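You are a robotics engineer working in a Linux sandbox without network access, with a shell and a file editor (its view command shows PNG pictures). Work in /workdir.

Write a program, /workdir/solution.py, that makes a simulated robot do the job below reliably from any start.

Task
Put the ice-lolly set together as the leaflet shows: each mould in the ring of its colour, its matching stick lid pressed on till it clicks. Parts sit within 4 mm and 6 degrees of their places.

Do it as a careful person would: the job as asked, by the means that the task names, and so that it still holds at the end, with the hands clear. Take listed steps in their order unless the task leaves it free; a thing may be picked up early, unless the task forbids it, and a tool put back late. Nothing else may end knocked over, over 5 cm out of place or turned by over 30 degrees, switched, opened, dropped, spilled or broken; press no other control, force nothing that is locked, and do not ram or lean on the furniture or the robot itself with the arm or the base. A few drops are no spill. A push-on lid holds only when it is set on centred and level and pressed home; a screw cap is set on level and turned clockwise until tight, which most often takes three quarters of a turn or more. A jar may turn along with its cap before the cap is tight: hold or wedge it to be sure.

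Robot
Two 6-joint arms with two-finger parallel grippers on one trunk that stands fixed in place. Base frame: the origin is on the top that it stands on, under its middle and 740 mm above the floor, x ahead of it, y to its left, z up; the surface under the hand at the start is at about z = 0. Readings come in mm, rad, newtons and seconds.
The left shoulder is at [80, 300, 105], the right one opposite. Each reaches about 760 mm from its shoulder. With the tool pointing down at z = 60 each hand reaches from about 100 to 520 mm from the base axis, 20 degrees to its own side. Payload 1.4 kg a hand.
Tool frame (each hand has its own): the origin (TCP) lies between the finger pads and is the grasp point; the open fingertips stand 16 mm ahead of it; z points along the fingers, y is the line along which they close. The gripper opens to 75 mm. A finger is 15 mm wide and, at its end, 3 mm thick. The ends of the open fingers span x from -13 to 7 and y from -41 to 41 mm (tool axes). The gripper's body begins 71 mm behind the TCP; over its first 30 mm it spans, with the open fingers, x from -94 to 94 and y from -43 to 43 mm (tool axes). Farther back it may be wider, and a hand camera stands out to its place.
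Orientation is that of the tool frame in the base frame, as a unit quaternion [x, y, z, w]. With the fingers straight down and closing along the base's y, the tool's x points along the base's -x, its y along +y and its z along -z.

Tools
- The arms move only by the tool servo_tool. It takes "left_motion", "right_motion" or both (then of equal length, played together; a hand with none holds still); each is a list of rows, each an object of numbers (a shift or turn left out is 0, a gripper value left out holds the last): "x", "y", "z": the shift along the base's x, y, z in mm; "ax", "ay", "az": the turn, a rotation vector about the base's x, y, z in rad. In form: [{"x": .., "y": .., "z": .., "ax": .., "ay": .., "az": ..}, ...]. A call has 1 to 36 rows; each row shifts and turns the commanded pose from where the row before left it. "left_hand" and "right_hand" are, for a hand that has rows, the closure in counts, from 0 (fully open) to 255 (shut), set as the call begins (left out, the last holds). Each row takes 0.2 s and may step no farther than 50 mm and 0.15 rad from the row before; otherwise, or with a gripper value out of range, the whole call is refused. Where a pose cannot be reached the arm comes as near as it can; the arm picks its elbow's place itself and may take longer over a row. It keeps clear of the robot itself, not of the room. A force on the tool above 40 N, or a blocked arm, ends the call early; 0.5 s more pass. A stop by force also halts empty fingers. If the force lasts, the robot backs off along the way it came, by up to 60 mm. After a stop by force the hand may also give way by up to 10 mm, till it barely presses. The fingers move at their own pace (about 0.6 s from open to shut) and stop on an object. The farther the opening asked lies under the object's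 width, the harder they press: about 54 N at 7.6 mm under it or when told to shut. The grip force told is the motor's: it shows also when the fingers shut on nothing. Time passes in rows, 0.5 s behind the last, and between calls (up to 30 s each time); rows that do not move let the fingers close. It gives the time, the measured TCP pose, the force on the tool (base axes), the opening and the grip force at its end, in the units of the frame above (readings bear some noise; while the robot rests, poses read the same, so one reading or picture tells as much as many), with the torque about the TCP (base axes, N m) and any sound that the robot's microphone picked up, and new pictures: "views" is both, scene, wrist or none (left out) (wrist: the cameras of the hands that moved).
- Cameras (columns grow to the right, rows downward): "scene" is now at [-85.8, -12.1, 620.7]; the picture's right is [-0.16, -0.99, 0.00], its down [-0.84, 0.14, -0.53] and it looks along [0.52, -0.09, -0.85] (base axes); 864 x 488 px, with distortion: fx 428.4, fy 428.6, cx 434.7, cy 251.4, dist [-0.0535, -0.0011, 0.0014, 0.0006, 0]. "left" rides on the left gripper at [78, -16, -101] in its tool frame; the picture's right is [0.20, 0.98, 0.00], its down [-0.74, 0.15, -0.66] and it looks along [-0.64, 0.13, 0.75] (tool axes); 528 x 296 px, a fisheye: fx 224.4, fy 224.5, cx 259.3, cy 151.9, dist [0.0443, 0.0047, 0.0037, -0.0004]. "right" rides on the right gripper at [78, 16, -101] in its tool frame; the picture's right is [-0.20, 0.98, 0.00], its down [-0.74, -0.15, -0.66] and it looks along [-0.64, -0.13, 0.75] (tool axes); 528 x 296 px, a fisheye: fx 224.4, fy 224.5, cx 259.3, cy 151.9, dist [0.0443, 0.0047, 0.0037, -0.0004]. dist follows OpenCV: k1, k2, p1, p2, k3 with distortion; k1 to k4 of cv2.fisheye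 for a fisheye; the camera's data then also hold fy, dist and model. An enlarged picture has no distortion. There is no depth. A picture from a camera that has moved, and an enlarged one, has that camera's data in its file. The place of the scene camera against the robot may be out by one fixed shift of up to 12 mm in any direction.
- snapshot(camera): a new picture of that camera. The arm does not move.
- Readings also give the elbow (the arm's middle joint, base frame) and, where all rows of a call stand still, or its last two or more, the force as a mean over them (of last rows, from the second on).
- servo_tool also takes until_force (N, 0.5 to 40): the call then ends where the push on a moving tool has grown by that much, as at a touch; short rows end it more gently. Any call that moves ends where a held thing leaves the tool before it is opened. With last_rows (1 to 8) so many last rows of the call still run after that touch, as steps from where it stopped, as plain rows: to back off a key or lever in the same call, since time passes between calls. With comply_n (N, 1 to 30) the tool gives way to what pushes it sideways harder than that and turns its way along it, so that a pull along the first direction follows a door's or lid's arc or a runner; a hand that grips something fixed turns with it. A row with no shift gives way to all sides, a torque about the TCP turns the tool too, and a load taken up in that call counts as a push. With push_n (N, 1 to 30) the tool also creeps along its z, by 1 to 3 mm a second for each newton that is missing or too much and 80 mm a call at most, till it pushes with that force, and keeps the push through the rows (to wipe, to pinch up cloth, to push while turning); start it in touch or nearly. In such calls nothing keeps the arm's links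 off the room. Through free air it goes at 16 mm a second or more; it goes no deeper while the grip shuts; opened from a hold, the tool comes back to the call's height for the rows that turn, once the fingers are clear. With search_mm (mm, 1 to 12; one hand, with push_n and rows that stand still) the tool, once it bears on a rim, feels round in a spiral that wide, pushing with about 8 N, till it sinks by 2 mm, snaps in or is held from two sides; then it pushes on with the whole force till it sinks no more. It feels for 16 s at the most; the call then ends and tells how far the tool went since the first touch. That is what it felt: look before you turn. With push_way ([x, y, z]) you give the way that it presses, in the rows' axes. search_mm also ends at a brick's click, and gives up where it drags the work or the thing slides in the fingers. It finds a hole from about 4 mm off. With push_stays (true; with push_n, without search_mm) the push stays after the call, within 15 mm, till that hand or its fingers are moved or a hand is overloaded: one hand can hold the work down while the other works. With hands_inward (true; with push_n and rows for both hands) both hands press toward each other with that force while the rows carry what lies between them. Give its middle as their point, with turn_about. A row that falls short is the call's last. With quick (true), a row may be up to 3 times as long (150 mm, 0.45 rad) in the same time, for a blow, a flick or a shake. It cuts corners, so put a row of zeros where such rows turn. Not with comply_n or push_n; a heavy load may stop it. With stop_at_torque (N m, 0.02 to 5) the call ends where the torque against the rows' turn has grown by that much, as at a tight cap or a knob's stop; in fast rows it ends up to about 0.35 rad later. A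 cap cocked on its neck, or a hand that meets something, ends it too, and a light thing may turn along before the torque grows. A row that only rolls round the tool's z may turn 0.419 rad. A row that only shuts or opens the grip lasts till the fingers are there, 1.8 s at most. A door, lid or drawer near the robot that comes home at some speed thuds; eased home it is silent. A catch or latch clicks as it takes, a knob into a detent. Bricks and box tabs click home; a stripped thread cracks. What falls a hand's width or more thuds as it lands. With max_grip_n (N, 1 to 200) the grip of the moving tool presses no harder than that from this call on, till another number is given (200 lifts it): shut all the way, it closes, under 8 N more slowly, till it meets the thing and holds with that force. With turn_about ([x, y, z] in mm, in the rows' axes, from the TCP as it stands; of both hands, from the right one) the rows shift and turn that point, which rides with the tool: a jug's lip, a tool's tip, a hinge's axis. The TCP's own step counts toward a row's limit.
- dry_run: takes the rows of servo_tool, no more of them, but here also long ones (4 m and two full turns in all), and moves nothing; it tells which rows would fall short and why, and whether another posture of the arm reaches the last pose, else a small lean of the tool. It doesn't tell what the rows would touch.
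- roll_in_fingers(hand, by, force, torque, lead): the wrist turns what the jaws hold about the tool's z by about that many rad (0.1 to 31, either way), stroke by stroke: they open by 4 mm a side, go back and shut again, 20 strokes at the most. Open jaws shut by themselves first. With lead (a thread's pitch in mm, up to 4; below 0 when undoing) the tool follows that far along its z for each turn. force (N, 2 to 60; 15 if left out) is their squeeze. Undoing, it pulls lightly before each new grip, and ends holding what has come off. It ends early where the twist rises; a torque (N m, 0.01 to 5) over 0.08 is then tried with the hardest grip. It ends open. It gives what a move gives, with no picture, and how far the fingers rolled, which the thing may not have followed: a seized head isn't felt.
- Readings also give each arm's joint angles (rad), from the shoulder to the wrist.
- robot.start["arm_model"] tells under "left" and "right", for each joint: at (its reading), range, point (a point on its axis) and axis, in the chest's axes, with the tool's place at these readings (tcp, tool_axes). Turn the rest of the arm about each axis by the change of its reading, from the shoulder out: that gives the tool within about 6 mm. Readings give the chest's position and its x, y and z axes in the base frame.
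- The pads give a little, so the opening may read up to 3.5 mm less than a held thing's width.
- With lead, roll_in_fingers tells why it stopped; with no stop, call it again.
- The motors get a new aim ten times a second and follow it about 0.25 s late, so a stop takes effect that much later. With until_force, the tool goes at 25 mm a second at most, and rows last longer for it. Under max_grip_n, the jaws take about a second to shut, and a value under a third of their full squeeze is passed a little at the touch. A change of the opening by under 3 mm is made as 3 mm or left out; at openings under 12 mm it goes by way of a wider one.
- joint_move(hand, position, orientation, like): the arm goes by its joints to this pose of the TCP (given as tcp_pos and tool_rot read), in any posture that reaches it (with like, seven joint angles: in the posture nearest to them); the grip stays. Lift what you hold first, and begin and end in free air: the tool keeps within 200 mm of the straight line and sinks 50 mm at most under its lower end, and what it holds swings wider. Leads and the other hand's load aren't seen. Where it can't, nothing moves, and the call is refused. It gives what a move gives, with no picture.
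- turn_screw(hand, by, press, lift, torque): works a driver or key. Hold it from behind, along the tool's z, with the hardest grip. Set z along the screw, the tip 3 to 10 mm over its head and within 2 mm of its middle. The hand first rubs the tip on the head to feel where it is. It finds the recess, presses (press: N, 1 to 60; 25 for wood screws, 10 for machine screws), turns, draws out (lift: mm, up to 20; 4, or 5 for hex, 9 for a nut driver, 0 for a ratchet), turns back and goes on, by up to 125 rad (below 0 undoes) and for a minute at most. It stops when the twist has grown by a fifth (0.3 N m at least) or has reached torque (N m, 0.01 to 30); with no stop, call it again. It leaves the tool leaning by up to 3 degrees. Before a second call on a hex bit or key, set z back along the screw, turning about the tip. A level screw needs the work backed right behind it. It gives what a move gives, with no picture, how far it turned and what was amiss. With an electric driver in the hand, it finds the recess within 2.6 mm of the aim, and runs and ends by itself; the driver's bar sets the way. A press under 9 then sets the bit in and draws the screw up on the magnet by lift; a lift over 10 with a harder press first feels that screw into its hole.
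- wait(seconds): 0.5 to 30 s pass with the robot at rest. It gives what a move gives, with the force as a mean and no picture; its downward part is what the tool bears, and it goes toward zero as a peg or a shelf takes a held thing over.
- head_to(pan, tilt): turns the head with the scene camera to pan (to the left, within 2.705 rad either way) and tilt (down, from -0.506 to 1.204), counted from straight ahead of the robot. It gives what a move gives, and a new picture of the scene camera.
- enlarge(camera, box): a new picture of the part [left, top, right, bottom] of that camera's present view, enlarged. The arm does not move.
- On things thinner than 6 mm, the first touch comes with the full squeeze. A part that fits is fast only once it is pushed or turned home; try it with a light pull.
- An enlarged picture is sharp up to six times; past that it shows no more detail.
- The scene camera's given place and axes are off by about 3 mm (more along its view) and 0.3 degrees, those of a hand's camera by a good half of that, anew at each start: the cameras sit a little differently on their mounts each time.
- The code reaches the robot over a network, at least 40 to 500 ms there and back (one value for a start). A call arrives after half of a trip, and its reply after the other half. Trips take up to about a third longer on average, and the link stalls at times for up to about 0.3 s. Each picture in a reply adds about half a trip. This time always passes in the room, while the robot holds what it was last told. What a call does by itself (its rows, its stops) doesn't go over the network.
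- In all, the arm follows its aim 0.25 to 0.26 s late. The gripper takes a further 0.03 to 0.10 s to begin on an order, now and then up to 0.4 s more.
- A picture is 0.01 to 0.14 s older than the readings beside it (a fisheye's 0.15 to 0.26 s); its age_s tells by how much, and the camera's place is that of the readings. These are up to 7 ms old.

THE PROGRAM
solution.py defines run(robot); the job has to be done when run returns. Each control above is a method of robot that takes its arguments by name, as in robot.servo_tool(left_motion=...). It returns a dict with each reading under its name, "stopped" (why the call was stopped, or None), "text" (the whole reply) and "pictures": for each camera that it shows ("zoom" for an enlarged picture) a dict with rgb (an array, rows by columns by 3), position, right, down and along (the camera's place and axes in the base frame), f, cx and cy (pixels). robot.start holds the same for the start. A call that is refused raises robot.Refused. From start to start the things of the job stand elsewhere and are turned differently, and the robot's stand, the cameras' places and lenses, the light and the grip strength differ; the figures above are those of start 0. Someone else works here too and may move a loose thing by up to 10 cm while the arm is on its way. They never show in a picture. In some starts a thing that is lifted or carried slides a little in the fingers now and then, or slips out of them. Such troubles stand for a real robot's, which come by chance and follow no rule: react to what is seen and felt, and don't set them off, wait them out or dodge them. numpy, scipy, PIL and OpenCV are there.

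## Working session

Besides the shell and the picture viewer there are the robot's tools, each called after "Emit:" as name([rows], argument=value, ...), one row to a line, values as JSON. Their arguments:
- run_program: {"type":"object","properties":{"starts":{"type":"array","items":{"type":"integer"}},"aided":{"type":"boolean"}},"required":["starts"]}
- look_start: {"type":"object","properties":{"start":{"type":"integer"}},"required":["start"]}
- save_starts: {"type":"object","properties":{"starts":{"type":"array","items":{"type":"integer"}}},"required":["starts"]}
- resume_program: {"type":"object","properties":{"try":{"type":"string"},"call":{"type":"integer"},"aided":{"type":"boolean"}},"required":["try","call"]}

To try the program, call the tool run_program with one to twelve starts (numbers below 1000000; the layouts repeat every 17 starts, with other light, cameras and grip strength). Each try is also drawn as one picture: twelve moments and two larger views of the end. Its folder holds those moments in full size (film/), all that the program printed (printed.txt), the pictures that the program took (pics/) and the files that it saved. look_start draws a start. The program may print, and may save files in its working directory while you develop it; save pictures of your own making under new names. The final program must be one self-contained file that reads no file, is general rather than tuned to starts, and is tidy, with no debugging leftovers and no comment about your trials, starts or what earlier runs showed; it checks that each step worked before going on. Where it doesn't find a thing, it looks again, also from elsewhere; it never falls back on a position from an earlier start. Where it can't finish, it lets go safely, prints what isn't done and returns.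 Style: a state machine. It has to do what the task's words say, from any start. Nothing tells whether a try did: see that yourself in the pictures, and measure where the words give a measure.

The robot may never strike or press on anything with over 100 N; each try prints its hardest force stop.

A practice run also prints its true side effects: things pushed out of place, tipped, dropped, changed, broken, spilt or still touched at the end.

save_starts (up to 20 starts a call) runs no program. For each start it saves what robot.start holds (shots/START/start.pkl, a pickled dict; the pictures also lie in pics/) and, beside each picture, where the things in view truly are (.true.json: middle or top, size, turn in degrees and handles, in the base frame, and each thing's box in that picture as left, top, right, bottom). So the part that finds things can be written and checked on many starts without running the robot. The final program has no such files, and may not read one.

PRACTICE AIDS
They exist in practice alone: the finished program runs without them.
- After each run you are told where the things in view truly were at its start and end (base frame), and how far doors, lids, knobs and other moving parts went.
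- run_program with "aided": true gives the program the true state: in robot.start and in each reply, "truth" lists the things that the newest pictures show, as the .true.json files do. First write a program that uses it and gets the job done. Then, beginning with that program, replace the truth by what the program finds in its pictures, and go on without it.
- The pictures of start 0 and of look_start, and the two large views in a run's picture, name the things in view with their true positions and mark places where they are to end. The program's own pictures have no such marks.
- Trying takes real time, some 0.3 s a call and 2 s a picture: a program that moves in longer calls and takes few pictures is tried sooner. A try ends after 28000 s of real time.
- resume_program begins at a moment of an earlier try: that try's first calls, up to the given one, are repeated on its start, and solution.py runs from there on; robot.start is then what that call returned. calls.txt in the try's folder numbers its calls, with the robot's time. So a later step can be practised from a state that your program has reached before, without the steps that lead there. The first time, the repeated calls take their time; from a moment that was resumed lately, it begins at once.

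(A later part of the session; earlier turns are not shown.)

```bash
cd /workdir && cat src/p6_planning.py
```

```text
# ---------------------------------------------------------------------------
# Planning ways through free space
# ---------------------------------------------------------------------------

RANDOM = np.random.default_rng(0)
NOTHING = np.zeros((0, 3))
PARK = np.array([0.0, -0.7, 1.9, -0.6, 0.0, 0.0])


def shortest_way(nodes, free):
    """The nodes on the shortest free way from the first joint vector to the second, or None."""
    lengths = norm((nodes[:, None] - nodes) * (400, 450, 350, 220, 170, 100)) + 20
    checked = set()
    for _ in range(200):
        before = dijkstra(lengths, indices=1, return_predecessors=True)[1]
        if before[0] < 0:
            break
        way = [0]
        while way[-1] != 1:
            way.append(before[way[-1]])
        for a, b in zip(way, way[1:]):
            if (a, b) not in checked and not free(np.linspace(nodes[a], nodes[b], 3 + int(lengths[a, b] / 12))).all():
                lengths[a, b] = lengths[b, a] = 0
                break
            checked.add((a, b))
        else:
            return nodes[way[1:]]
    return None


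# The robot refuses to come nearer than this to its own mast, to its links and to the middles of the arms' feet.
MAST_GUARD = (None, Round([(560, 64), (60, 64)]), MODELS["robot"][0][2])
LINK_GUARD, FOOT_GUARD = 15.0, 102.0


class Space:
    """What one arm has to keep clear of."""

    def __init__(self, arm, members):
        self.arm, self.members, self.obstacles = arm, members, Obstacles(members)

    def plus(self, members):
        return Space(self.arm, self.members + members)

    def own_gaps(self, frames, points):
        return np.minimum(UPPER_LINK.distance(apply(inv(frames[1]), points)),
                          PEDESTAL.distance(apply(inv(frames[0]), points)))

    def gaps(self, q, opening, enough):
        """The least gap round the arm at each joint vector."""
        centres, radii, frames = self.arm.spheres(q, opening)
        hand = centres[:, len(LINKS):]
        to_feet = np.minimum(*(norm(hand - base) for base in ARM_BASE.values()))
        own = np.minimum(self.own_gaps(frames, hand) - LINK_GUARD, to_feet - FOOT_GUARD) - radii[len(LINKS):]
        return np.minimum(self.obstacles.clearance(centres, radii, enough), own.min(-1))

    def load_gaps(self, q, load, enough):
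        """The least gap round the points that the hand carries."""
        if len(load) == 0:
            return np.full(len(q), float(enough))
        frames = self.arm.frames(q)
        points = apply(frames[-1], load)
        return np.minimum(self.obstacles.clearance(points, 0.0, enough), self.own_gaps(frames, points).min(-1))

    def travel(self, goal, load=NOTHING, margin=25.0):
        """Corners of a way to a joint vector. Near both ends it may be as tight as the ends are."""
        arm = self.arm
        ends = np.array([arm.target, goal])
        probes = np.array([(0, 0, 0), (90, 0, -110), (-90, 0, -70)])

        def gaps(q):
            return np.minimum(self.gaps(q, arm.opening, margin), self.load_gaps(q, load, margin))

        end_gaps, end_points = gaps(ends), apply(arm.tool(ends), probes)
        end_gaps, least_room = np.minimum(end_gaps, 0.8 * end_gaps), min(0.0, arm.solve(arm.tool(ends))[1].min())

        def free(q):
            tools = arm.tool(q)
            away = norm(apply(tools, probes)[:, None] - end_points).min(-1)
            needed = np.minimum(share * margin, (end_gaps + 0.15 * share ** 2 * away).min(-1)) - 0.5
            return (gaps(q) >= needed) & (arm.solve(tools)[1] > least_room - 1e-6)

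        def inside(q):
            return np.clip(q, arm.low + 0.04, arm.high - 0.04)

        lifted = [inside(arm.solve(shifted(arm.tool(ends), height * EZ))[0]) for height in (30, 65, 110, 170)]
        raised = np.vstack([ends, *lifted, *(inside(ends - (0, turn, 0, 0, 0, 0)) for turn in (0.15, 0.4))])
        for share, spread in ((1.0, 0.0), (1.0, 0.25), (0.7, 0.12), (0.7, 0.5), (0.45, 0.12), (0.45, 0.35)):
            a, b = raised[RANDOM.integers(len(raised), size=(2, 160))]
            nodes = inside(a + RANDOM.uniform(0, 1, a.shape) ** 2 * (b - a) + RANDOM.normal(0, spread, a.shape))
            way = shortest_way(np.vstack([raised, nodes[free(nodes)][:35]]) if spread else raised, free)
            if way is not None:
                return way
        raise Trouble(f"the {arm.hand} arm finds no free way")

    def lookouts(self, points, margin):
        """Free postures, and how large (1 at 200 mm, 0 if not at all) each point shows to the hand's camera."""
        arm = self.arm
        q = RANDOM.uniform((-1.4, -0.8, 0.8, -0.3, -1.1, -1.9), (1.4, 1.2, 2.5, 1.45, 1.1, 1.9), (40000, 6))
        tools = arm.tool(q)
        keep = (tools[:, 2, 3] > 60) & (tools[:, 2, 3] < 330) & (tools[:, 2, 2] < -0.2)
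        q, cameras = q[keep], arm.camera(q[keep])
        x, y, z = np.moveaxis(apply(inv(cameras), points), -1, 0)
        beside_gripper = y < -0.1 * z
        seen = (np.abs(x) < 1.2 * z) & (y > -0.68 * z) & beside_gripper & (z > 140) & (z < 400)
        size = seen * 200 / np.maximum(norm(np.stack([x, y, z], -1)), 170)
        keep = np.argsort(-size.sum(1))[:900]
        keep = keep[(self.gaps(q[keep], OPEN, margin) >= margin) & (arm.solve(arm.tool(q[keep]))[1] > 0.05)]
        q, size, eyes = q[keep], size[keep], cameras[keep, :3, 3]
        rows, columns = np.nonzero(size)
        line = points[columns, None] + unit(eyes[rows] - points[columns])[:, None] * np.arange(10, 140, 6.0)[:, None]
        size[rows, columns] *= self.obstacles.clearance(line, 0.0, 3.0) >= 3
        return q, size


# ---------------------------------------------------------------------------
# Planning how to take a part and how to put it down
# ---------------------------------------------------------------------------

# Where a part may be held: height along its axis, width, and how much less sure that hold is.
HOLDS = {"mould": ((-7, 42, 0.0), (-36, 36, 0.3)),
         "lid": ((16, 16, 0.0), (22, 16, 0.0), (28, 16, 0.2), (1, 43, 0.7), (-28, 8, 0.5)),
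         "plate": ((20, 8, 0.0), (23, 8, 0.2))}
SPARE_OPENING = 14.0
SIDES = spin(2, np.arange(24) * np.pi / 12)


class Grips:
    """Tool poses in a part's frame, with the part's width there and the risk of each."""

    def __init__(self, poses, widths, risks):
        self.poses, self.widths, self.risks = np.array(poses), np.array(widths, float), np.array(risks, float)
        self.lean = np.arctan2(-self.poses[:, 2, 0], -self.poses[:, 2, 2])


def all_grips(arm, kind):
    """The grips at which the gripper touches the part only with its pads. A lean above 0 has the camera low."""
    part = Thing(kind, HERE)
    flips, depths = ((0.0,), (0, 5, 9)) if part.shape else ((0.0, np.pi), (0,))
    leans = rad(np.arange(-157.5, 160, 7.5 if kind != "mould" else 15) - (7.5 if kind == "mould" else 0))
    rows = [(spin(2, flip) @ pose(height * EZ) @ spin(1, np.pi - lean) @ pose(-depth * EZ),
             width, risk + (depth / 13) ** 2)
            for (height, width, risk), flip, depth, lean in product(HOLDS[kind], flips, depths, leans)]
    poses, widths, risks = (np.array(column) for column in zip(*rows))
    body = Obstacles(part.placed())
    gaps = [body.clearance(apply(poses, arm.gripper_points(widths + spare)), arm.gripper[:, 3], 5.0)
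            for spare in (4, SPARE_OPENING)]
    keep = np.minimum(*gaps) > 1.6
    return Grips(poses[keep], widths[keep], risks[keep])


def seating_risks(kind, grips):
    """How much each grip adds to the risk of seating the part. Seen from straight above, a part hides its seat."""
    risks = ((grips.lean - rad(30)) / rad(55 if kind == "lid" else 80)) ** 2
    risks += 3.0 * (np.abs(grips.lean + rad(37)) < rad(20)) * (kind != "plate")
    return np.where((grips.widths == 16) | (kind != "lid"), risks, np.inf)


def crowding(gap, room):
    """The risk of a pose that leaves the arm that gap (mm) and its joints that room (rad)."""
    return (3.5 / (np.maximum(gap, 0.5) + 1)) ** 2 + 30 * np.maximum(0.5 - gap, 0) + (0.07 / room) ** 2


class Stance:
    """A tool pose on a part, with the corners of the ways out of it for the empty and the loaded hand.

    With a stroke, the fingers do not close: one of them rolls the part along through those shifts.
    """

    def __init__(self, space, part, part_T, tool, width, least_opening, stroke=None):
        self.space, self.arm, self.part_T, self.tool = space, space.arm, part_T, tool
        self.width, self.least_opening, self.stroke = width, least_opening, stroke
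        self.around = space.plus(part.placed(part_T))
        self.empty = way_out(self.around, tool, least_opening, NOTHING, False)
        if stroke:
            self.loaded = self.empty and way_out(space, shifted(tool, stroke[-1]), width, NOTHING, False)
        else:
            load, upright = apply(inv(tool) @ part_T, part.skin()), part_T[2, 2] > 0.93
            self.loaded = self.empty and way_out(space, tool, width, load, upright)

    def __bool__(self):
        return bool(self.loaded)

    def opening(self):
        """The opening that leaves the fingers as far from other things as from the part."""
        q, _ = along(self.arm, self.tool, self.empty)
        extras = [extra for extra in (18, 12, 6) if self.around.gaps(q, self.least_opening + extra, 2.0).min() > 1.5
                  and self.space.gaps(q, self.least_opening + extra, 15.0).min() >= extra / 2 + 3 and not self.stroke]
        return self.least_opening + max(extras, default=0)

    def is_free(self):
        q, room = along(self.arm, self.tool, self.empty)
        return room.min() > 0.005 and self.space.gaps(q, self.arm.opening, 2.0).min() > -1.5


class Place:
    """A part at one pose, with the risk of every grip from every side for one arm."""

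    def __init__(self, space, part, T, grips, wanted=True):
        self.space, self.part, self.T, self.grips, self.stances = space, part, T, grips, {}
        arm = space.arm
        self.tools = T @ (SIDES if part.shape else SIDES[:1]) @ grips.poses[:, None]
        self.risks = np.full(self.tools.shape[:2], np.inf)
        low = apply(self.tools, arm.gripper[arm.gripper[:, 3] > 16, :3])[..., 2].min(-1)
        grip, side = np.nonzero((low > 18) & np.reshape(wanted, (-1, 1)))
        q, room = arm.solve(self.tools[grip, side])
        grip, side, q, room = (column[room > 0.03] for column in (grip, side, q, room))
        if len(q):
            gap = space.gaps(q, grips.widths[grip] + SPARE_OPENING, 15.0)
            self.risks[grip, side] = np.where(gap > 0.5, crowding(gap, room), np.inf)

    def stance(self, grip):
        """The best side for a grip if it has ways out; if not, that side is struck off."""
        side = self.risks[grip].argmin()
        if (grip, side) not in self.stances:
            tool, width = self.tools[grip, side], self.grips.widths[grip]
            self.stances[grip, side] = Stance(self.space, self.part, self.T, tool, width, width + SPARE_OPENING)
        if not self.stances[grip, side]:
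            self.risks[grip, side] = np.inf
        return self.stances[grip, side]


def along(arm, tool, way):
    """Solves the arm's joints for a tool that is shifted through the corners of a way."""
    shifts = np.vstack([dots(a, b, 7.0) for a, b in zip([0 * EZ] + way, way)])
    return arm.solve(shifted(np.tile(tool, (len(shifts), 1, 1)), shifts))


def way_out(space, tool, opening, load, upright):
    """Shifts of the tool that lead into free space and are nowhere much tighter than the start."""
    back = -tool[:3, 2]
    turns = np.arctan2(back[1], back[0]) + np.array(sorted(range(-7, 9), key=abs)) * np.pi / 8
    level = np.c_[np.cos(turns), np.sin(turns), 0 * turns]
    if upright:
        ways = [[height * EZ] for height in (34, 50, 66, 82, 98)]
    elif len(load):
        ways = [[30 * EZ], [8 * EZ, 8 * EZ + 40 * back], [55 * EZ], [16 * EZ]]
        ways += [[up * EZ, 3 * EZ + d * way, 18 * EZ + d * way]
                 for up in (3, 0) for d in (25, 40, 60, 90) for way in level]
    else:
        ways = [[d * unit(back + up * EZ)] for d in (55, 75, 40) for up in (0, 1, 100)]
        ways += [[d * back, d * back + 35 * EZ] for d in (20, 45)]
        ways += [[up * EZ, up * EZ + d * way, up * EZ + d * way + 25 * back]
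                 for up in (4, 0) for d in (30, 60) for way in level]
    for way in ways:
        q, room = along(space.arm, tool, way)
        if room.min() > 0.02:
            gaps = space.gaps(q, opening, 15.0)
            if gaps.min() > min(gaps[0] - 0.3 * abs(gaps[0]), 4.0) and gaps[-1] >= (8 if len(load) else 14):
                gaps = space.load_gaps(q, load, 15.0)
                may_be_in_hole = upright and way[-1][2] < 60 and np.ptp(load, axis=0).max() < 150
                if (upright or gaps.min() > min(gaps[0], 0.0) - 0.7) and gaps[-1] > (12.5 if may_be_in_hole else 6):
                    return way
    return None


# Stretches of a part by which it may be worked out of a tight place: two heights along its axis, its width
# there, and how far (rad) the fingers' closing line may slant along the axis.
STRETCHES = {"mould": ((-10, -4, 42, 0.35), (-52, -22, 36, 0.45)), "plate": (),
             "lid": ((-46, -16, 8, 0.6), (12, 31, 16, 0.6), (1, 3, 43, 0.25))}
RESTS = {"mould": [resting_pose("mould", 0, 0)] * 3 + [resting_pose("mould", 86.3, 0)], "plate": [pose(6 * EZ)],
         "lid": [resting_pose("lid", 71, 0), resting_pose("lid", 112.4, 0)]}
STROKE, HOOK = 40.0, 10.0       # how far a finger draws a part along, and how deep it should reach behind it


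def improved(rate, limits, strides):
    """Random trials within limits, each bettered in ever smaller steps. rate gives their risks and more."""
    low, high = np.array(limits, float).T
    best = RANDOM.uniform(low, high, (12000, len(low)))
    best = best[np.argsort(rate(*best.T)[0])[:16]]
    for scale in np.geomspace(1.5, 0.1, 24):
        changes = RANDOM.normal(0, scale, (20,) + best.shape) * strides * (np.arange(20) > 0)[:, None, None]
        trials = np.clip(best + changes, low, high)
        best = trials[rate(*trials.reshape(-1, len(low)).T)[0].reshape(20, -1).argmin(0), np.arange(len(best))]
    return zip(*rate(*best.T))


def passage_risks(arm, stations):
    """The risk of each trial, given its stations: the space, the tool's pose and the opening at each."""
    solved = [arm.solve(tools) for _, tools, _ in stations]
    room = np.min([room for _, room in solved], 0)
    risks, good = np.full(len(room), np.inf), np.flatnonzero(room > 0.03)
    if len(good):
        gaps = [space.gaps(q[good], openings[good], 15.0) for (space, _, openings), (q, _) in zip(stations, solved)]
        risks[good] = crowding(np.min(gaps, 0), room[good])
    return risks


def pinches(space, part, low, high, width, leeway):
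    """Rough holds on a stretch of a part, each as its risk and what makes up its stance."""
    arm, around, body = space.arm, space.plus(part.placed()), Obstacles(Thing(part.kind, HERE).placed())

    def rate(height, side, skew, lean, depth, spare):
        def grips(slant):
            poses = spin(2, side) @ shifted(spin(0, slant) @ spin(1, lean), height[:, None] * EZ)
            return shifted(poses, -depth[:, None] * poses[:, :3, 2])

        tools = part.T @ grips(skew * leeway)
        risks = passage_risks(arm, [(around, tools, width + spare), (space, tools, width + spare / 2),
                                    (space, tools, width + 0 * spare), (space, tools @ pose(-40 * EZ), width + spare)])
        good = np.isfinite(risks)
        shut = body.clearance(apply(grips(0.0)[good], arm.gripper_points(width + 4.0)), arm.gripper[:, 3], 1.6)
        risks[good] += 30 * (1.6 - shut)
        return risks + skew ** 2 + (depth / 13) ** 2, tools, width + spare

    limits = ((low, high), (-4, 4), (-1, 1), (-4, 4), (-3, 11), (6, 34))
    return [(risk, space, tool, width, opening)
            for risk, tool, opening in improved(rate, limits, (2, 0.1, 0.2, 0.1, 2, 3))]


def rolled(part, height, distance):
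    """The pose of a lying part that is pressed down at a height along its axis and rolled that far there.

    It rolls as a cone does, round the point where its axis meets the ground.
    """
    rest = min(RESTS[part.kind], key=lambda T: apply(T, height * EZ)[2])
    T, apex = spin(2, np.arctan2(part.T[1, 2], part.T[0, 2])) @ rest, -rest[2, 3] / rest[2, 2]
    T = shifted(T, np.r_[(part.T - T)[:2, 3], part.shape.lowest(part.T)[2]])
    return turned(T, distance / (height - apex) * EZ, apply(T, apex * EZ))


def strokes(space, part, way, low, high, width):
    """Strokes that hook a finger over a stretch of a lying part and draw it along a level way, given as for pinches."""
    arm, around, pressed = space.arm, space.plus(part.placed()), rolled(part, (low + high) / 2, 0.0)

    def rate(height, beyond, above, hook, turn, pitch, roll, across):
        spot, opening = height[:, None] * EZ, np.abs(across)
        tools = spin(2, np.arctan2(-way[1], -way[0]) + turn) @ spin(1, np.pi / 2 + pitch) @ spin(2, roll)
        onward = (beyond / np.cos(turn))[:, None] * unit(tools[:, :3, 2] * (1, 1, 0))
        tip = apply(part.T, spot) + onward + above[:, None] * EZ
        tools = shifted(tools, tip - 14 * tools[:, :3, 2] - across[:, None] / 2 * tools[:, :3, 1])
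        dip = np.minimum(apply(pressed, spot) + (width / 2 - hook[:, None]) - tip, 0) * EZ
        stroke = np.stack([dip, dip + STROKE * way, 0 * dip + STROKE * way], 1)
        shifts = [share * dip for share in (0.25, 0.5, 0.75, 1)] + [dip + STROKE / 2 * way, stroke[:, 1], stroke[:, 2]]
        risks = (passage_risks(arm, [(around, tools @ pose(-back * EZ), opening) for back in (0, 10, 22, 40)])
                 + passage_risks(arm, [(space, shifted(tools, shift), opening) for shift in shifts]))
        risks += ((HOOK - hook) / 3) ** 2 + ((width / 2 + 3) / beyond) ** 2 + turn ** 2 / 2
        return risks, tools, opening, stroke

    limits = ((low, high), (5, 18 + width / 2), (0, 16 + width / 2), (3, HOOK), (-1.2, 1.2), (0.2, 1.2), (-4, 4),
              (-OPEN, OPEN))
    return [(risk, space, tool, opening, opening, list(stroke))
            for risk, tool, opening, stroke in improved(rate, limits, (2, 2, 2, 1, 0.1, 0.05, 0.1, 5))]


def squared(hold):
    """How a round part lies in the hand once the pads have turned it square to them."""
    axis, origin = hold[:3, 2], hold[:3, 3]
    square = axis * ((0, 1, 0) if abs(axis[1]) > 0.7 else (1, 0, 1))
    return turned(hold, turn_from_to(axis, square), origin + ((6 * EZ - origin) @ axis) * axis)


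class Move:
    """One carry of a part: where it is taken and, if that is settled, where it is put."""

    def __init__(self, risk, take, put):
        self.risk, self.take, self.put = risk, take, put


def best_move(starts, ends, limit, seating=False):
    """The least risky carry between two places, each given for both arms."""
    extras = [seating_risks(end.part.kind, end.grips) if seating else 0.0 for end in ends]
    for _ in range(60):
        totals = [start.risks.min(1) + end.risks.min(1) + start.grips.risks + extra
                  for start, end, extra in zip(starts, ends, extras)]
        k = int(np.argmin([total.min() for total in totals]))
        grip = totals[k].argmin()
        if not totals[k][grip] < limit:
            break
        take = starts[k].stance(grip)
        put = take and ends[k].stance(grip)
        if put:
            return Move(totals[k][grip], take, put)
    return None


def free_spots(part, things, keep_off, eye):
    """Poses on the table or a board, well clear of everything and in sight of the scene camera."""
    faces = [thing.placed()[0] for thing in things if thing.kind in ("table", "mould rack", "lid rack")]
    others = Obstacles([member for member in members_of(things, part) + keep_off
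                        if all(member[1] is not face for _, face, _ in faces)])
    skin, rests = part.skin(14.0), RESTS[part.kind]
    middle = np.flatnonzero(norm(skin[:, :2]) < (np.inf if part.shape else 25))
    for x, y, yaw in RANDOM.uniform((130, -640, 0), (560, 520, 2 * np.pi), (6000, 3)):
        T = flat_pose(x, y, 0, yaw) @ rests[RANDOM.integers(len(rests))]
        table, *boards = [np.max(np.abs(apply(inv(F) @ T, skin) - face.middle)[:, :2] - face.half[:2], 1)
                          for _, face, F in faces]
        if table.max() < -60 and all(beyond[middle].max() < -10 or beyond.min() > 10 for beyond in boards):
            T = shifted(T, BOARD_TOP * any(beyond.min() < 0 for beyond in boards) * EZ)
            sight_line = part.middle(T) + np.outer(np.arange(30, 200, 8.0), unit(eye - part.middle(T)))
            if (others.clearance(apply(T, skin), 0.0, 25.0) >= (25 if part.shape else 12)
                    and others.clearance(sight_line, 0.0, 12.0) >= 12):
                yield T


REGRIP_RISK, GOOD_RISK, POOR_RISK, DEAD_END_RISK, WORST_RISK = 1.2, 2.5, 3.5, 9.0, 16.0


class Planner:
    """Chooses the next carry of a part, given everything on the table."""

    def __init__(self, arms, things):
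        self.arms, self.things = arms, things
        self.grips = {(arm, kind): all_grips(arm, kind) for arm in arms for kind in HOLDS}
        self.eye = None
        self.failed = []

    def space(self, arm, *without):
        other_arm = [member for other in self.arms if other is not arm for member in other.members()]
        return Space(arm, members_of(self.things, *without) + other_arm + [MAST_GUARD])

    def places(self, part, T, also=(), wanted=(True, True)):
        places = [Place(self.space(arm, part).plus(list(also)), part, T, self.grips[arm, part.kind], some)
                  for arm, some in zip(self.arms, wanted)]
        for place in places:
            place.risks += self.distrust(place.tools)
        return places

    def distrust(self, tools):
        """The added risk of tool poses like those with which a part could not be taken or seated."""
        palms = tools[..., :3, :] @ (0, 0, -60, 1)
        return sum(2.0 * (norm(palms - apply(tool, -60 * EZ)) < 25) for tool in self.failed)

    def to_seat(self, part, seat, limit):
        """The carry to the seat or, if that is much safer, to a spot from which the seat is easily reached.

        The limit is for the risk of getting the part from where it is.
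        """
        starts, ends = self.places(part, part.T), self.places(part, seat)
        direct = best_move(starts, ends, WORST_RISK, seating=True)
        if direct and direct.risk < GOOD_RISK:
            return direct
        risk = self.pick_risk(part)
        rough = risk > POOR_RISK and self.extricate(part, min(risk - REGRIP_RISK, limit))
        if rough or risk >= limit:
            return rough
        return self.aside(part, seat, [], direct.risk - REGRIP_RISK if direct else WORST_RISK) or direct

    def rolling_ways(self, part, low, high):
        """The ways along which a stretch of a lying part can be drawn, each with the risk of taking it afterwards.

        A part that comes free only after a second stroke counts too.
        """
        others = Obstacles(members_of(self.things, part))
        for sign in (1, -1) if abs(part.T[2, 2]) < 0.7 else ():
            poses = np.array([rolled(part, (low + high) / 2, sign * STROKE * k / 5) for k in range(9)])
            gaps = others.clearance(apply(poses, part.skin()), 0.0, 1.0)
            risks = [self.pick_risk(part, T=poses[k]) + further for k, further in ((4, 0.0), (8, POOR_RISK))
                     if gaps[:k + 1].min() > min(gaps[0], 0.0) - 1.5]
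            yield sign * unit(np.cross(EZ, part.T[:3, 2])), min(risks, default=np.inf)

    def extricate(self, part, limit):
        """A rough hold or a stroke with which a part can be got out of a tight place."""
        spaces, stretches = [self.space(arm, part) for arm in self.arms], STRETCHES[part.kind]
        trials = [trial for space, stretch in product(spaces, stretches) for trial in pinches(space, part, *stretch)]
        trials += [(risk + onward / 2, *how) for low, high, width, _ in stretches if width < 40
                   for way, onward in self.rolling_ways(part, low, high) if onward < limit
                   for space in spaces for risk, *how in strokes(space, part, way, low, high, width)]
        trials = [(risk + self.distrust(tool), space, tool, *rest) for risk, space, tool, *rest in trials]
        for risk, space, *how in sorted(trials, key=lambda trial: trial[0]):
            take = risk < limit and Stance(space, part, part.T, *how)
            if take:
                return Move(risk, take, None)
        return None

    def aside(self, part, seat, keep_off, limit=WORST_RISK):
        """The carry to a free spot for which the risk of this and the following carry is least."""
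        starts, ends = self.places(part, part.T), self.places(part, seat)
        if not best_move(starts, starts, 2 * limit):
            return None
        wanted = [np.isfinite(np.minimum(a.risks.min(1), b.risks.min(1))) for a, b in zip(starts, ends)]
        best = None
        for count, T in enumerate(free_spots(part, self.things, keep_off, self.eye)):
            if count > (200 if limit > DEAD_END_RISK or not best else 70 if limit > GOOD_RISK else 0):
                break
            spots = self.places(part, T, keep_off, wanted)
            second = best_move(spots, ends, min(limit, DEAD_END_RISK), seating=True)
            onward = second.risk if second else DEAD_END_RISK
            first = onward < limit and best_move(starts, spots, limit - onward)
            if first:
                best, limit = first, first.risk + onward
        return best

    def pick_risk(self, part, also=(), T=None):
        places = self.places(part, part.T if T is None else T, also)
        move = best_move(places, places, WORST_RISK)
        return move.risk if move else np.inf

    def stance_for(self, arm, part, hold, width, T, limit):
        """How the arm can put down at a pose a part that it holds in that way."""
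        places = [Place(self.space(arm, part), part, T, Grips([inv(hold)], [width], [0.0]))]
        move = best_move(places, places, 2 * limit)
        return move and move.put

    def set_down(self, arm, part, hold, width, seat):
        """Where the arm can lay down the part in its hand, if need be from a small height, to take it again."""
        spots, ends = list(islice(free_spots(part, self.things, [], self.eye), 300)), self.places(part, seat)
        best, least = None, np.inf
        for height, limit in ((0, GOOD_RISK), (4, GOOD_RISK), (10, WORST_RISK)):
            for T in spots:
                put = self.stance_for(arm, part, hold, width, shifted(T, height * EZ), limit)
                if put:
                    second = best_move(self.places(part, T), ends, DEAD_END_RISK, seating=True)
                    onward = second.risk if second else DEAD_END_RISK + min(self.pick_risk(part, T=T), WORST_RISK)
                    risk = height / 4 + onward
                    if risk < least:
                        best, least = put, risk
                if least < GOOD_RISK + height / 4:
                    return best
        return best
```

```bash
cd /workdir && sed -n 280,410p src/p7_job.py
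```

```text
                self.note(part)
                self.join(part)
        return [thing for thing in self.things if thing not in before and thing.shape]

    def take_stock(self, view):
        """Forgets what the view contradicts and finds what is missing."""
        furniture = [find_leaflet(view), find_basket(view), *(find_rack(view, *rack) for rack in RACKS)]
        certain = furniture + [self.held()]
        for thing in certain:
            self.note(thing)
        stand = self.known("stand")
        if stand and is_bare(stand, self.things):
            fit = fit_stand(view, stand.T)
            stand.T = fit.T if fit.count > 80 else stand.T
        sight = Sight(view, self.things)
        self.things[:] = [thing for thing in self.things if thing in certain or sight.confirms(thing)]
        for colour in self.clicked:
            if not all(self.known(kind, colour) for kind in KINDS):
                self.things[:] = [thing for thing in self.things if thing.colour != colour]
        if self.part in self.things and not (self.part.sure or self.held() or self.judge(self.part, view)):
            self.things.remove(self.part)
        for part in self.find_missing(view):
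            if self.in_ring(part):
                self.judge(part, view)

    def held(self):
        """The part in the hand, if any. One that has left the fingers is forgotten."""
        if self.hold is not None and self.arm.gap < EMPTY_GAP:
            self.things.remove(self.part)
            self.hold = None
        return None if self.hold is None else self.part

    def measure_hold(self, also=(), must=True):
        """Finds how the part lies in the hand, where it may have slid, and returns the view."""
        arm, part = self.arm, self.part
        if not self.held():
            raise Trouble(f"the {part.name} is no longer in the hand")
        part.T = arm.tool() @ self.hold
        view = arm.look_closely(extent(part.placed() + list(also), 10))
        squashed = part.kind == "lid" and arm.gap < self.take.width - 2.2
        T = self.likeliest(part, view.stretched(arm.tool(), 1 / SQUASH) if squashed else view,
                           [(arm.tool() @ spin(1, turn) @ self.hold, IN_HAND, reach, weight)
                            for turn, reach, weight in ((0, 8, 1.15), (0, 21, 1), (0.3, 21, 1), (-0.3, 21, 1))])
        if T is not None:
            part.T, self.hold = T, inv(arm.tool()) @ T
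        elif must:
            raise Trouble(f"the {part.name} cannot be made out in the hand")
        return view

    def bring(self, T, height, **options):
        """Moves the held part to that height over a pose. Tells if it touched something."""
        tool = self.arm.tool(self.arm.target)
        touched = self.arm.glide(carried(tool, tool @ self.hold, shifted(T, height * EZ), self.part.shape), **options)
        self.part.T = self.arm.tool() @ self.hold
        return touched

    def hover(self, T, height):
        self.bring(T, height)
        self.arm.settle()
        self.part.T = self.arm.tool() @ self.hold

    def lower(self, T, height, leeway, **options):
        """Lowers the held part to that height over a pose and makes sure that it has not landed on something."""
        self.bring(T, height, **options)
        short = self.part.T[:3, 3] - T[:3, 3] - height * EZ
        if short[2] > leeway or norm(short[:2]) > 8:
            raise Trouble(f"the {self.part.name} did not go down into its place")

    # Choosing a carry

    def adopt(self, part, plan):
        """Makes a carry of a part the present one, if the plan finds one."""
        seat = self.seat_of(part.kind, part.colour)
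        move = plan(seat)
        if move:
            self.part, self.seat, self.take, self.put, self.arm = part, seat, move.take, move.put, move.take.arm
            self.to_seat, self.retries, self.visited = bool(move.put) and move.put.part_T is seat, 0, []
            self.carries[part.kind, part.colour] += 1
        return move

    def adopt_step(self, step, limit):
        """Adopts a carry that brings one of the step's parts to its seat, or nearer to it."""
        return any(self.adopt(part, lambda seat: self.planner.to_seat(part, seat, limit)) for part in step)

    def crowds_set(self, part, distance=110.0):
        """Whether any of a mould or lid is within that distance of the stand, seen from above."""
        spots = apply(part.T, part.skin(14.0)) * (1, 1, 0) + 8 * EZ if part.shape else NOTHING
        return len(spots) and Obstacles(self.known("stand").placed()[:1]).clearance(spots, 0.0, distance) < distance

    def clear_way(self, step):
        """Adopts a carry that moves a later part away before the growing set shuts it in."""
        planner = self.planner
        for part in self.loose():
            if self.crowds_set(part) and not part.cleared and part is not step[0] and not self.in_ring(part):
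                part.cleared, built = True, self.set_before(part)
                shut_in = (self.crowds_set(part, 5) or planner.pick_risk(part, built)
                           > min(planner.pick_risk(part), WORST_RISK) + 2 * REGRIP_RISK)
                if shut_in and self.adopt(part, lambda seat: planner.aside(part, seat, built)
                                          or planner.extricate(part, DEAD_END_RISK)):
                    return True
        return False

    def make_room(self, step):
        """Adopts a carry that moves a neighbour away from one of the step's parts."""
        for part, other in product(step, self.loose()):
            if other is not part and other.shape and norm(other.middle() - part.middle()) < 160:
                room = [(None, Round([(150, 150), (0, 150)]), pose(part.middle() * (1, 1, 0)))]
                if self.adopt(other, lambda seat: self.planner.aside(other, seat, room + self.set_before(other))):
                    return True
        return False

    # States

    def begin(self):
        """Raises the arms out of the scene camera's sight, sets that camera true and finds everything."""
        for arm in self.arms:
            raised = arm.q - (0, 0.35, 0, 0, 0, 0)
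            arm.sweep([raised, np.r_[PARK[0], raised[1:]], PARK])
        picture = self.robot.head_to(**HEAD)["pictures"]["scene"]
        self.white = white_of(picture["rgb"])
        self.lens = self.scene_view(picture)
        view = self.mosaic()
        told = view.T
        view.T = levelling(view, list(filter(None, (find_rack(view, *rack) for rack in RACKS)))) @ view.T
        view.T = centring(view) @ view.T
        self.level = view.T @ inv(told)
        self.lens.T = self.level @ self.lens.T
        self.planner.eye = view.T[:3, 3]
        self.note(find_table(view))
        self.take_stock(view)
        return self.calibrate
```

```bash
cd /workdir && cat src/p5_arm.py; sed -n 95,178p src/p1_geometry.py
```

```text
# ---------------------------------------------------------------------------
# An arm. Its joint readings are off by some degrees, so it is calibrated from
# its own camera's pictures. Joint vectors are readings; poses are true ones.
# ---------------------------------------------------------------------------

class Trouble(Exception):
    """A step did not go as planned."""


OPEN = 75.0
MISHAPS = ("out of reach", "leant on")

# Slices of a finger: place along the tool's z, reach along its -x, thickness.
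FINGER = ((14.5, 9, 3), (7, 13, 4.4), (0, 17, 5.5), (-10, 25, 8), (-20, 33, 11), (-31, 43, 16), (-45, 58, 23),
          (-64, 94, 29))

# Spheres round the links: frame, centre, radius.
LINKS = ([(1, (0, 0, z), 52) for z in (140, 200, 264)] + [(2, (-60, 0, z), 50) for z in (15, 60, 125, 190, 245)]
         + [(3, (0, 0, 60), 45), (3, (-64, 0, WRIST), 44)])
UPPER_LINK = Box((-31, -40, -31), (31, 40, UPPER_ARM))
PEDESTAL = Round([(80, 38), (0, 38)])

# How stiffly the motors hold the joints (N mm a rad).
STIFFNESS = np.array([300.0, 300.0, 300.0, 15.0, 15.0, 15.0]) * 1000
JOINT_AXES = (2, 1, 1, 1, 0, 2)

# How far friction makes each joint trail its command, and the tool (shift, turn).
FRICTION = np.array([2.0, 5.0, 3.0, 10.0, 10.0, 8.0]) / 1000
TRAIL = np.repeat([2.0, 0.008], 3)

# Expected errors of the six joints, of the base (shift, turn) and of the camera's mount (shift, turn).
ERROR_SPREAD = np.r_[np.repeat([0.015, 0.045], 3), 9.0, 9.0, 4.0, np.repeat([0.003, 1.0, 0.003], 3)]


def gripper_spheres(hand):
    """Spheres round the shut gripper: x, y, z, radius and the side to which each moves as it opens."""
    y = 18 if hand == "right" else -18
    return np.array([(x, side * thick / 2, z, thick / 2, side) for z, back, thick in FINGER
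                     for x in np.linspace(thick / 2 - back, 7 - thick / 2, 4) for side in (-1, 1)]
                    + [corner for side in (-1, 1)
                       for corner in ((-90, side * 26, -62, 6, side), (-90, side * 42, -82, 4, 0))]
                    + [(x, y, -89, 17, 0) for x in (-80, -55, -30, -5) for y in (-33, 0, 33)]
                    + [(-75, 0, -112, 22, 0)] + [(-44, 0, z, 36, 0) for z in (-115, -145, -175)]
                    + [(x, y * x / 86, -122, 15, 0) for x in (5, 30, 55)] + [(86, y, -113, 24, 0)])


class Arm:
    def __init__(self, robot, hand):
        self.robot, self.hand = robot, hand
        self.read(robot.start)
        self.target, self.lead, self.aim = self.q, np.zeros(6), forward(hand, self.q)
        self.lens = robot.start["pictures"][hand]
        self.white = white_of(self.lens["rgb"])
        self.mount = inv(self.aim) @ camera_pose(self.lens)
        self.gripper = gripper_spheres(hand)
        self.opening, self.clicks, self.came_by = OPEN, 0, []
        self.low, self.high = JOINT_LOW, JOINT_HIGH
        self.error, self.marks = np.zeros(18), []
        self.postures, self.doubt = [], 32.0       # from where it has been calibrated, and how far (mm) it may be off

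    def read(self, reply):
        self.reading = [float(angle) for angle in reply[f"{self.hand}_joint angles"]]
        self.q = joints_from_reading(self.hand, self.reading)
        self.gap = reply[f"{self.hand}_finger_gap"]
        self.force = np.array(reply[f"{self.hand}_ft_force"])

    def base(self):
        return shifted(turned(HERE, self.error[9:12], ARM_BASE[self.hand]), self.error[6:9])

    def tool(self, q=None):
        return self.base() @ forward(self.hand, (self.q if q is None else q) + self.error[:6])

    def mount_fix(self):
        return shifted(turned(HERE, self.error[15:], self.mount[:3, 3]), self.error[12:15])

    def camera(self, q=None):
        return self.tool(q) @ self.mount_fix() @ self.mount

    def solve(self, T):
        """Joint readings for tool poses, and how far (rad) they stay inside their ranges."""
        q, room = inverse(self.hand, inv(self.base()) @ T)
        q = q - self.error[:6]
        return q, np.minimum(room, np.minimum(q - self.low, self.high - q).min(-1))

    def gripper_points(self, opening):
        return self.gripper[:, :3] + np.multiply.outer(opening, self.gripper[:, 4] / 2)[..., None] * EY

    def frames(self, q):
        """The frames of the links. The error of the base belongs to the hand's readings, not to the shoulder."""
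        frames = link_frames(self.hand, q + self.error[:6])
        return frames[:2] + [self.base() @ frame for frame in frames[2:]]

    def spheres(self, q, opening):
        """Centres and radii of the spheres round the links and the gripper, and the frames of the links."""
        frames = self.frames(q)
        links = np.stack([frames[k][..., :3, :] @ (*centre, 1) for k, centre, _ in LINKS], -2)
        centres = np.concatenate([links, apply(frames[-1], self.gripper_points(opening))], -2)
        return centres, np.r_[[radius for _, _, radius in LINKS], self.gripper[:, 3]], frames

    def members(self):
        """The arm as an obstacle to the other one."""
        centres, radii, _ = self.spheres(self.q, OPEN)
        blocks = [*zip(centres[:len(LINKS)], radii), *((apply(self.tool(), (0, 0, z)), 100) for z in (-130, -60))]
        blocks.append((ARM_BASE[self.hand] + 70 * EZ, 70))
        return [(None, Round([(r, r), (-r, r)]), pose(centre)) for centre, r in blocks]

    # Moving

    def run(self, path, **options):
        """Plays a list of joint vectors, one a row, and tells why it stopped early, if it did."""
        for first in range(0, len(path), 36):
            rows = []
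            for T in forward(self.hand, np.array(path[first:first + 36])):
                aim = stepped(T, self.lead)
                rows.append(dict(zip(("x", "y", "z", "ax", "ay", "az"), step_between(self.aim, aim).tolist())))
                self.aim = aim
            reply = self.robot.servo_tool(**{f"{self.hand}_motion": rows}, **options)
            self.read(reply)
            self.clicks += any(line.startswith("heard") and ("snap" in line or "click" in line)
                               for line in reply["text"].splitlines())
            stop = reply["stopped"] or next((words for words in MISHAPS if words in reply["text"]), None)
            if stop:
                self.target, self.lead, self.aim = self.q, np.zeros(6), forward(self.hand, self.q)
                return stop
        self.target = path[-1]
        return None

    def move(self, path, **options):
        stop = self.run(path, **options)
        if stop:
            raise Trouble(f"the {self.hand} arm was stopped: {stop}")

    def sweep(self, corners):
        """Moves along straight lines between joint vectors, slowing down at each."""
        path, start, self.lead = [], self.target, self.lead - np.clip(self.lead, -TRAIL, TRAIL)
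        for end in corners:
            fine = forward(self.hand, np.linspace(start, end, 31))
            shifts, turns = norm(np.diff(fine[:, :3, 3], axis=0)), norm(rotvec(fine[1:] @ inv(fine[:-1])))
            effort = np.maximum(shifts / 44, turns / 0.135)
            effort = np.r_[0, np.cumsum(np.maximum(effort, np.abs(end - start).max() / 30 / 0.15) + 1e-9)]
            t = np.linspace(0, 1, 2 + int(1.55 * effort[-1]))[1:]
            shares = np.interp(t - np.sin(2 * np.pi * t) / (4 * np.pi), effort / effort[-1], np.linspace(0, 1, 31))
            path += list(start + shares[:, None] * (end - start))
            start = end
        self.came_by = [self.target] + path
        self.move(path + [path[-1]] * 2)
        self.came_by = []

    def retreat(self):
        """Goes back a little along a sweep that was stopped."""
        way, self.came_by = self.came_by, []
        if way:
            self.sweep([way[max(0, np.argmin(norm(np.array(way) - self.q)) - 3)]])

    def glide(self, *poses, step=5.0, touch=None):
        """Moves slowly along straight lines through tool poses, since the soft wrist strays from them at speed.

        With touch (N), it ends where it meets that force, and tells if it did.
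        """
        path = [self.target]
        for end in poses:
            start = self.tool(path[-1])
            distance, angle = apart(start, end)
            count = 1 + int(max(distance, 100 * angle) / step)
            q, room = self.solve(blend(start, end, np.arange(1, count + 1) / count))
            if room.min() < -0.01:
                raise Trouble(f"the {self.hand} arm cannot reach that far")
            path += list(q)
        rows = list(path[1:] + FRICTION * np.tanh(np.diff(path, axis=0) / 0.002))
        stop = self.run(rows + [rows[-1], path[-1]], **({"until_force": touch} if touch else {}))
        if stop and "as was asked" not in stop:
            raise Trouble(f"the {self.hand} arm was stopped: {stop}")
        return bool(stop)

    def creep(self, *poses, touch):
        """Glides in short stages, and makes up in each for what the hand has strayed in the one before."""
        for end in poses:
            start = self.tool(self.target)
            count = 1 + int(apart(start, end)[0] / 12)
            for stage in blend(start, end, np.arange(1, count + 1) / count):
                self.lead = self.lead + 0.7 * self.miss()
                if self.glide(stage, step=3.0, touch=touch):
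                    return True
        return False

    def miss(self):
        """The shift and turn that are missing to the target."""
        return step_between(forward(self.hand, self.q), forward(self.hand, self.target))

    def settle(self, tolerance=1.3):
        """Leads the command past the target until the soft joints have arrived."""
        for _ in range(3):
            distance, angle = norm(self.miss().reshape(2, 3))
            if max(distance, 110 * angle) < tolerance:
                break
            self.mind_stops()
            if distance > 14:
                raise Trouble(f"the {self.hand} hand is caught on something")
            self.lead = self.lead + 0.8 * self.miss()
            self.move([self.target] * 2)

    def mind_stops(self):
        """A joint whose reading is off may meet its stop early. Its range is then narrowed."""
        lag = inverse(self.hand, self.aim)[0] - self.q
        at_low, at_high = (lag < -0.045) & (self.q < JOINT_LOW + 0.15), (lag > 0.045) & (self.q > JOINT_HIGH - 0.15)
        if np.any(at_low | at_high):
            self.low, self.high = np.where(at_low, self.q, self.low), np.where(at_high, self.q, self.high)
            self.target, self.lead = self.q, np.zeros(6)
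            raise Trouble(f"a joint of the {self.hand} arm is at its stop")

    def anchor(self):
        """Sets the commanded pose afresh if stops have left it elsewhere than is believed. For free air only."""
        if not alike(forward(self.hand, self.q), self.aim, 11, 0.045):
            self.lead, self.aim = np.zeros(6), forward(self.hand, self.target)
            self.read(self.robot.joint_move(hand=self.hand, position=self.aim[:3, 3].tolist(), like=self.reading,
                                            orientation=Rotation.from_matrix(self.aim[:3, :3]).as_quat().tolist()))

    def strain(self, q, point, force):
        """How far the joints' commands must lie beyond the joints for the tool to push with that force."""
        torques = [np.sum(np.cross(point - frame[..., :3, 3], force) * frame[..., :3, axis], -1)
                   for frame, axis in zip(self.frames(q), JOINT_AXES)]
        return np.stack(torques, -1) / STIFFNESS

    def push(self, point, before, after):
        """Changes evenly the force with which the tool pushes down at a point."""
        rest = self.target
        start, end = (rest + self.strain(rest, point, -force * EZ) for force in (before, after))
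        self.move(list(np.linspace(start, end, 2 + int(np.abs(end - start).sum() / 0.06))[1:]) + [end] * 2)
        self.target = rest

    def set_fingers(self, opening):
        self.opening = min(opening, OPEN)
        self.move([self.target] * 4, **{f"{self.hand}_hand": int(round(255 * (1 - self.opening / OPEN)))})

    # Looking

    def view_of(self, picture):
        correction = self.tool() @ self.mount_fix() @ inv(forward(self.hand, self.q))
        return View(picture, self.white, correction @ camera_pose(picture))

    def look(self):
        return self.view_of(self.robot.snapshot(camera=self.hand)["pictures"][self.hand])

    def look_closely(self, points):
        """An enlarged view of the part of the picture that holds the points."""
        lens = View(self.lens, self.white, self.camera())
        pixels = lens.project(points)
        half = np.clip(np.ptp(pixels, axis=0).max() / 2 + 8, 44, 130)
        middle = np.clip((pixels.min(0) + pixels.max(0)) / 2, half, lens.size - half)
        box = [int(n) for n in np.r_[middle - half, middle + half]]
        return self.view_of(self.robot.enlarge(camera=self.hand, box=box)["pictures"]["zoom"])

    def learn(self, view, things, doubt):
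        """Calibrates on the coloured things in a view, and tells how far (mm) they were from where expected."""
        members = [member for thing in things if thing.sure for member in thing.placed() if member[0] in COLOURS]
        eye, expected = pose(view.T[:3, 3]), view.T
        scales = [scale for scale in (45, 35, 25, 18, 12, 8, 5, 3, 2, 1.5, 1, 1) if scale < 1.2 * doubt]
        fit = fit_body([(colour, shape, inv(eye) @ T) for colour, shape, T in members], eye,
                       outlines_near(members, view, 1.5 * doubt), doubt * np.repeat([0.4, 0.002], 3), scales)
        view.T = eye @ inv(fit.T) @ expected
        to_tool, misses = inv(self.tool() @ self.mount_fix()) @ expected @ inv(view.T), []
        for colour, shape, T in members:
            outlines = outlines_near([(colour, shape, T)], view, 5, [m for m in members if m[2] is not T])
            fit = fit_body([(colour, shape, HERE)], T, outlines, (4, 4, 4, 1e-3, 1e-3, 1e-3), (3, 2, 1, 0.7, 0.5))
            if fit.count >= 20 and fit.share > 0.5 and norm(fit.doubt()[:3]) < 3:
                middle = shape.height.mean() * EZ
                self.marks.append((self.q, apply(to_tool @ fit.T, middle), apply(T, middle)))
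                ray = unit(apply(expected @ inv(view.T) @ fit.T, middle) - expected[:3, 3])
                misses.append(norm(np.cross(ray, apply(T, middle) - expected[:3, 3])))
        if misses:
            self.calibrate()
        view.T = self.camera()
        return float(np.median(misses)) if len(misses) >= 3 else None

    def calibrated(self):
        postures, marks = len(self.postures), len(self.marks)
        return postures >= 5 and marks >= 16 and self.doubt <= 8 or postures >= 12

    def calibrate(self):
        q, seen, known = (np.array(column) for column in zip(*self.marks))
        sight = seen - self.mount[:3, 3]
        ray, depth_noise = unit(sight), 1.0 + 0.025 * norm(sight)

        def misfit(error):
            self.error = error
            miss = apply(inv(self.tool(q) @ self.mount_fix()), known[:, None])[:, 0] - seen
            along = np.sum(miss * ray, 1)
            miss = np.c_[(miss - along[:, None] * ray) / 1.5, along / depth_noise]
            return np.r_[(miss / (1 + norm(miss)[:, None] ** 2 / 2) ** 0.25).ravel(), error / ERROR_SPREAD]

        self.error = least_squares(misfit, self.error, x_scale=ERROR_SPREAD, max_nfev=25).x
    """Pose of a round part: z along its axis, y level."""
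    tilt, yaw = np.arccos(np.clip(unit(axis)[2], -1, 1)), np.arctan2(axis[1], axis[0])
    return shifted(spin(2, yaw) @ spin(1, tilt), origin)


def blend(A, B, shares):
    """Poses on the straight way from A to B."""
    shares = np.asarray(shares, float)[:, None]
    out = np.tile(np.eye(4), (len(shares), 1, 1))
    out[:, :3, :3] = Rotation.from_rotvec(shares * rotvec(B @ inv(A))).as_matrix() @ A[:3, :3]
    out[:, :3, 3] = A[:3, 3] + shares * (B[:3, 3] - A[:3, 3])
    return out


def step_between(A, B):
    """The shift and the turn that lead from one pose to another."""
    return np.r_[B[:3, 3] - A[:3, 3], rotvec(B @ inv(A))]


def stepped(T, step):
    return shifted(turned(T, step[3:], T[:3, 3]), step[:3])


def apart(A, B):
    """Distance and angle between two poses."""
    return tuple(norm(step_between(A, B).reshape(2, 3)).tolist())


# ---------------------------------------------------------------------------
# Arm kinematics. Joints are counted as for the right arm: base, shoulder,
# elbow, wrist pitch, wrist yaw (0 = straight), roll.
# ---------------------------------------------------------------------------

HANDS = ("left", "right")
ARM_BASE = {"left": np.array([60.0, 300.0, 0.0]), "right": np.array([60.0, -300.0, 0.0])}
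SHOULDER = np.array([20.0, 0.0, 105.1])
UPPER_ARM = 264.0
FOREARM = np.array([-60.0, 0.0, 245.0])
WRIST = 73.6
TOOL = np.array([44.0, 0.0, 166.7])
JOINT_LOW = np.array([-2.58, -1.535, 0.035, -1.535, -1.535, -2.059])
JOINT_HIGH = np.array([2.58, 2.059, 3.054, 1.535, 1.535, 2.059])


def joints_from_reading(hand, reading):
    mirror = 1.0 if hand == "right" else -1.0
    a = np.asarray(reading, float)
    return np.array([mirror * a[0], a[1], a[3], a[4], mirror * (a[5] - np.pi / 2), mirror * a[6]])


def link_frames(hand, q):
    """Frames at the six joints and at the TCP."""
    q = np.asarray(q, float)
    frames = [shifted(spin(2, q[..., 0]), ARM_BASE[hand])]
    steps = ((SHOULDER, 1), (UPPER_ARM * EZ, 1), (FOREARM, 1), (WRIST * EZ, 0), (0 * EZ, 2))
    for k, (offset, axis) in enumerate(steps):
        frames.append(frames[-1] @ shifted(spin(axis, q[..., k + 1]), offset))
    frames.append(frames[-1] @ pose(TOOL))
    return frames


def forward(hand, q):
    return link_frames(hand, q)[-1]


def inverse(hand, T):
    """Joint angles for tool poses, and how far (about rad) the arm is from being stretched or folded."""
    R = T[..., :3, :3]
    w = T[..., :3, 3] - R @ TOOL - ARM_BASE[hand]
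    base = np.arctan2(w[..., 1], w[..., 0])
    M = spin(2, -base)[..., :3, :3] @ R
    pitch = (np.arctan2(M[..., 0, 2], M[..., 2, 2]) + 0.5) % (2 * np.pi) - 0.5
    yaw = -np.arcsin(np.clip(M[..., 1, 2], -1, 1))
    roll = np.arctan2(M[..., 1, 0], M[..., 1, 1])
    out = np.hypot(w[..., 0], w[..., 1])
    r = out - SHOULDER[0] - WRIST * np.sin(pitch)
    z = w[..., 2] - SHOULDER[2] - WRIST * np.cos(pitch)
    span, fore = np.hypot(r, z) + 1e-9, norm(FOREARM)
    bend = np.arccos(np.clip((span ** 2 - UPPER_ARM ** 2 - fore ** 2) / (2 * UPPER_ARM * fore), -1, 1))
    shoulder = np.arctan2(r, z) - np.arctan2(fore * np.sin(bend), UPPER_ARM + fore * np.cos(bend))
    elbow = bend - np.arctan2(FOREARM[0], FOREARM[2])
    q = np.stack([base, shoulder, elbow, pitch - shoulder - elbow, yaw, roll], -1)
    stretch = np.where(bend > 0, bend - 0.3, (UPPER_ARM + fore - span) / 200 - 0.3)
    return q, np.minimum(stretch / 2, (out - 90) / 200)
```

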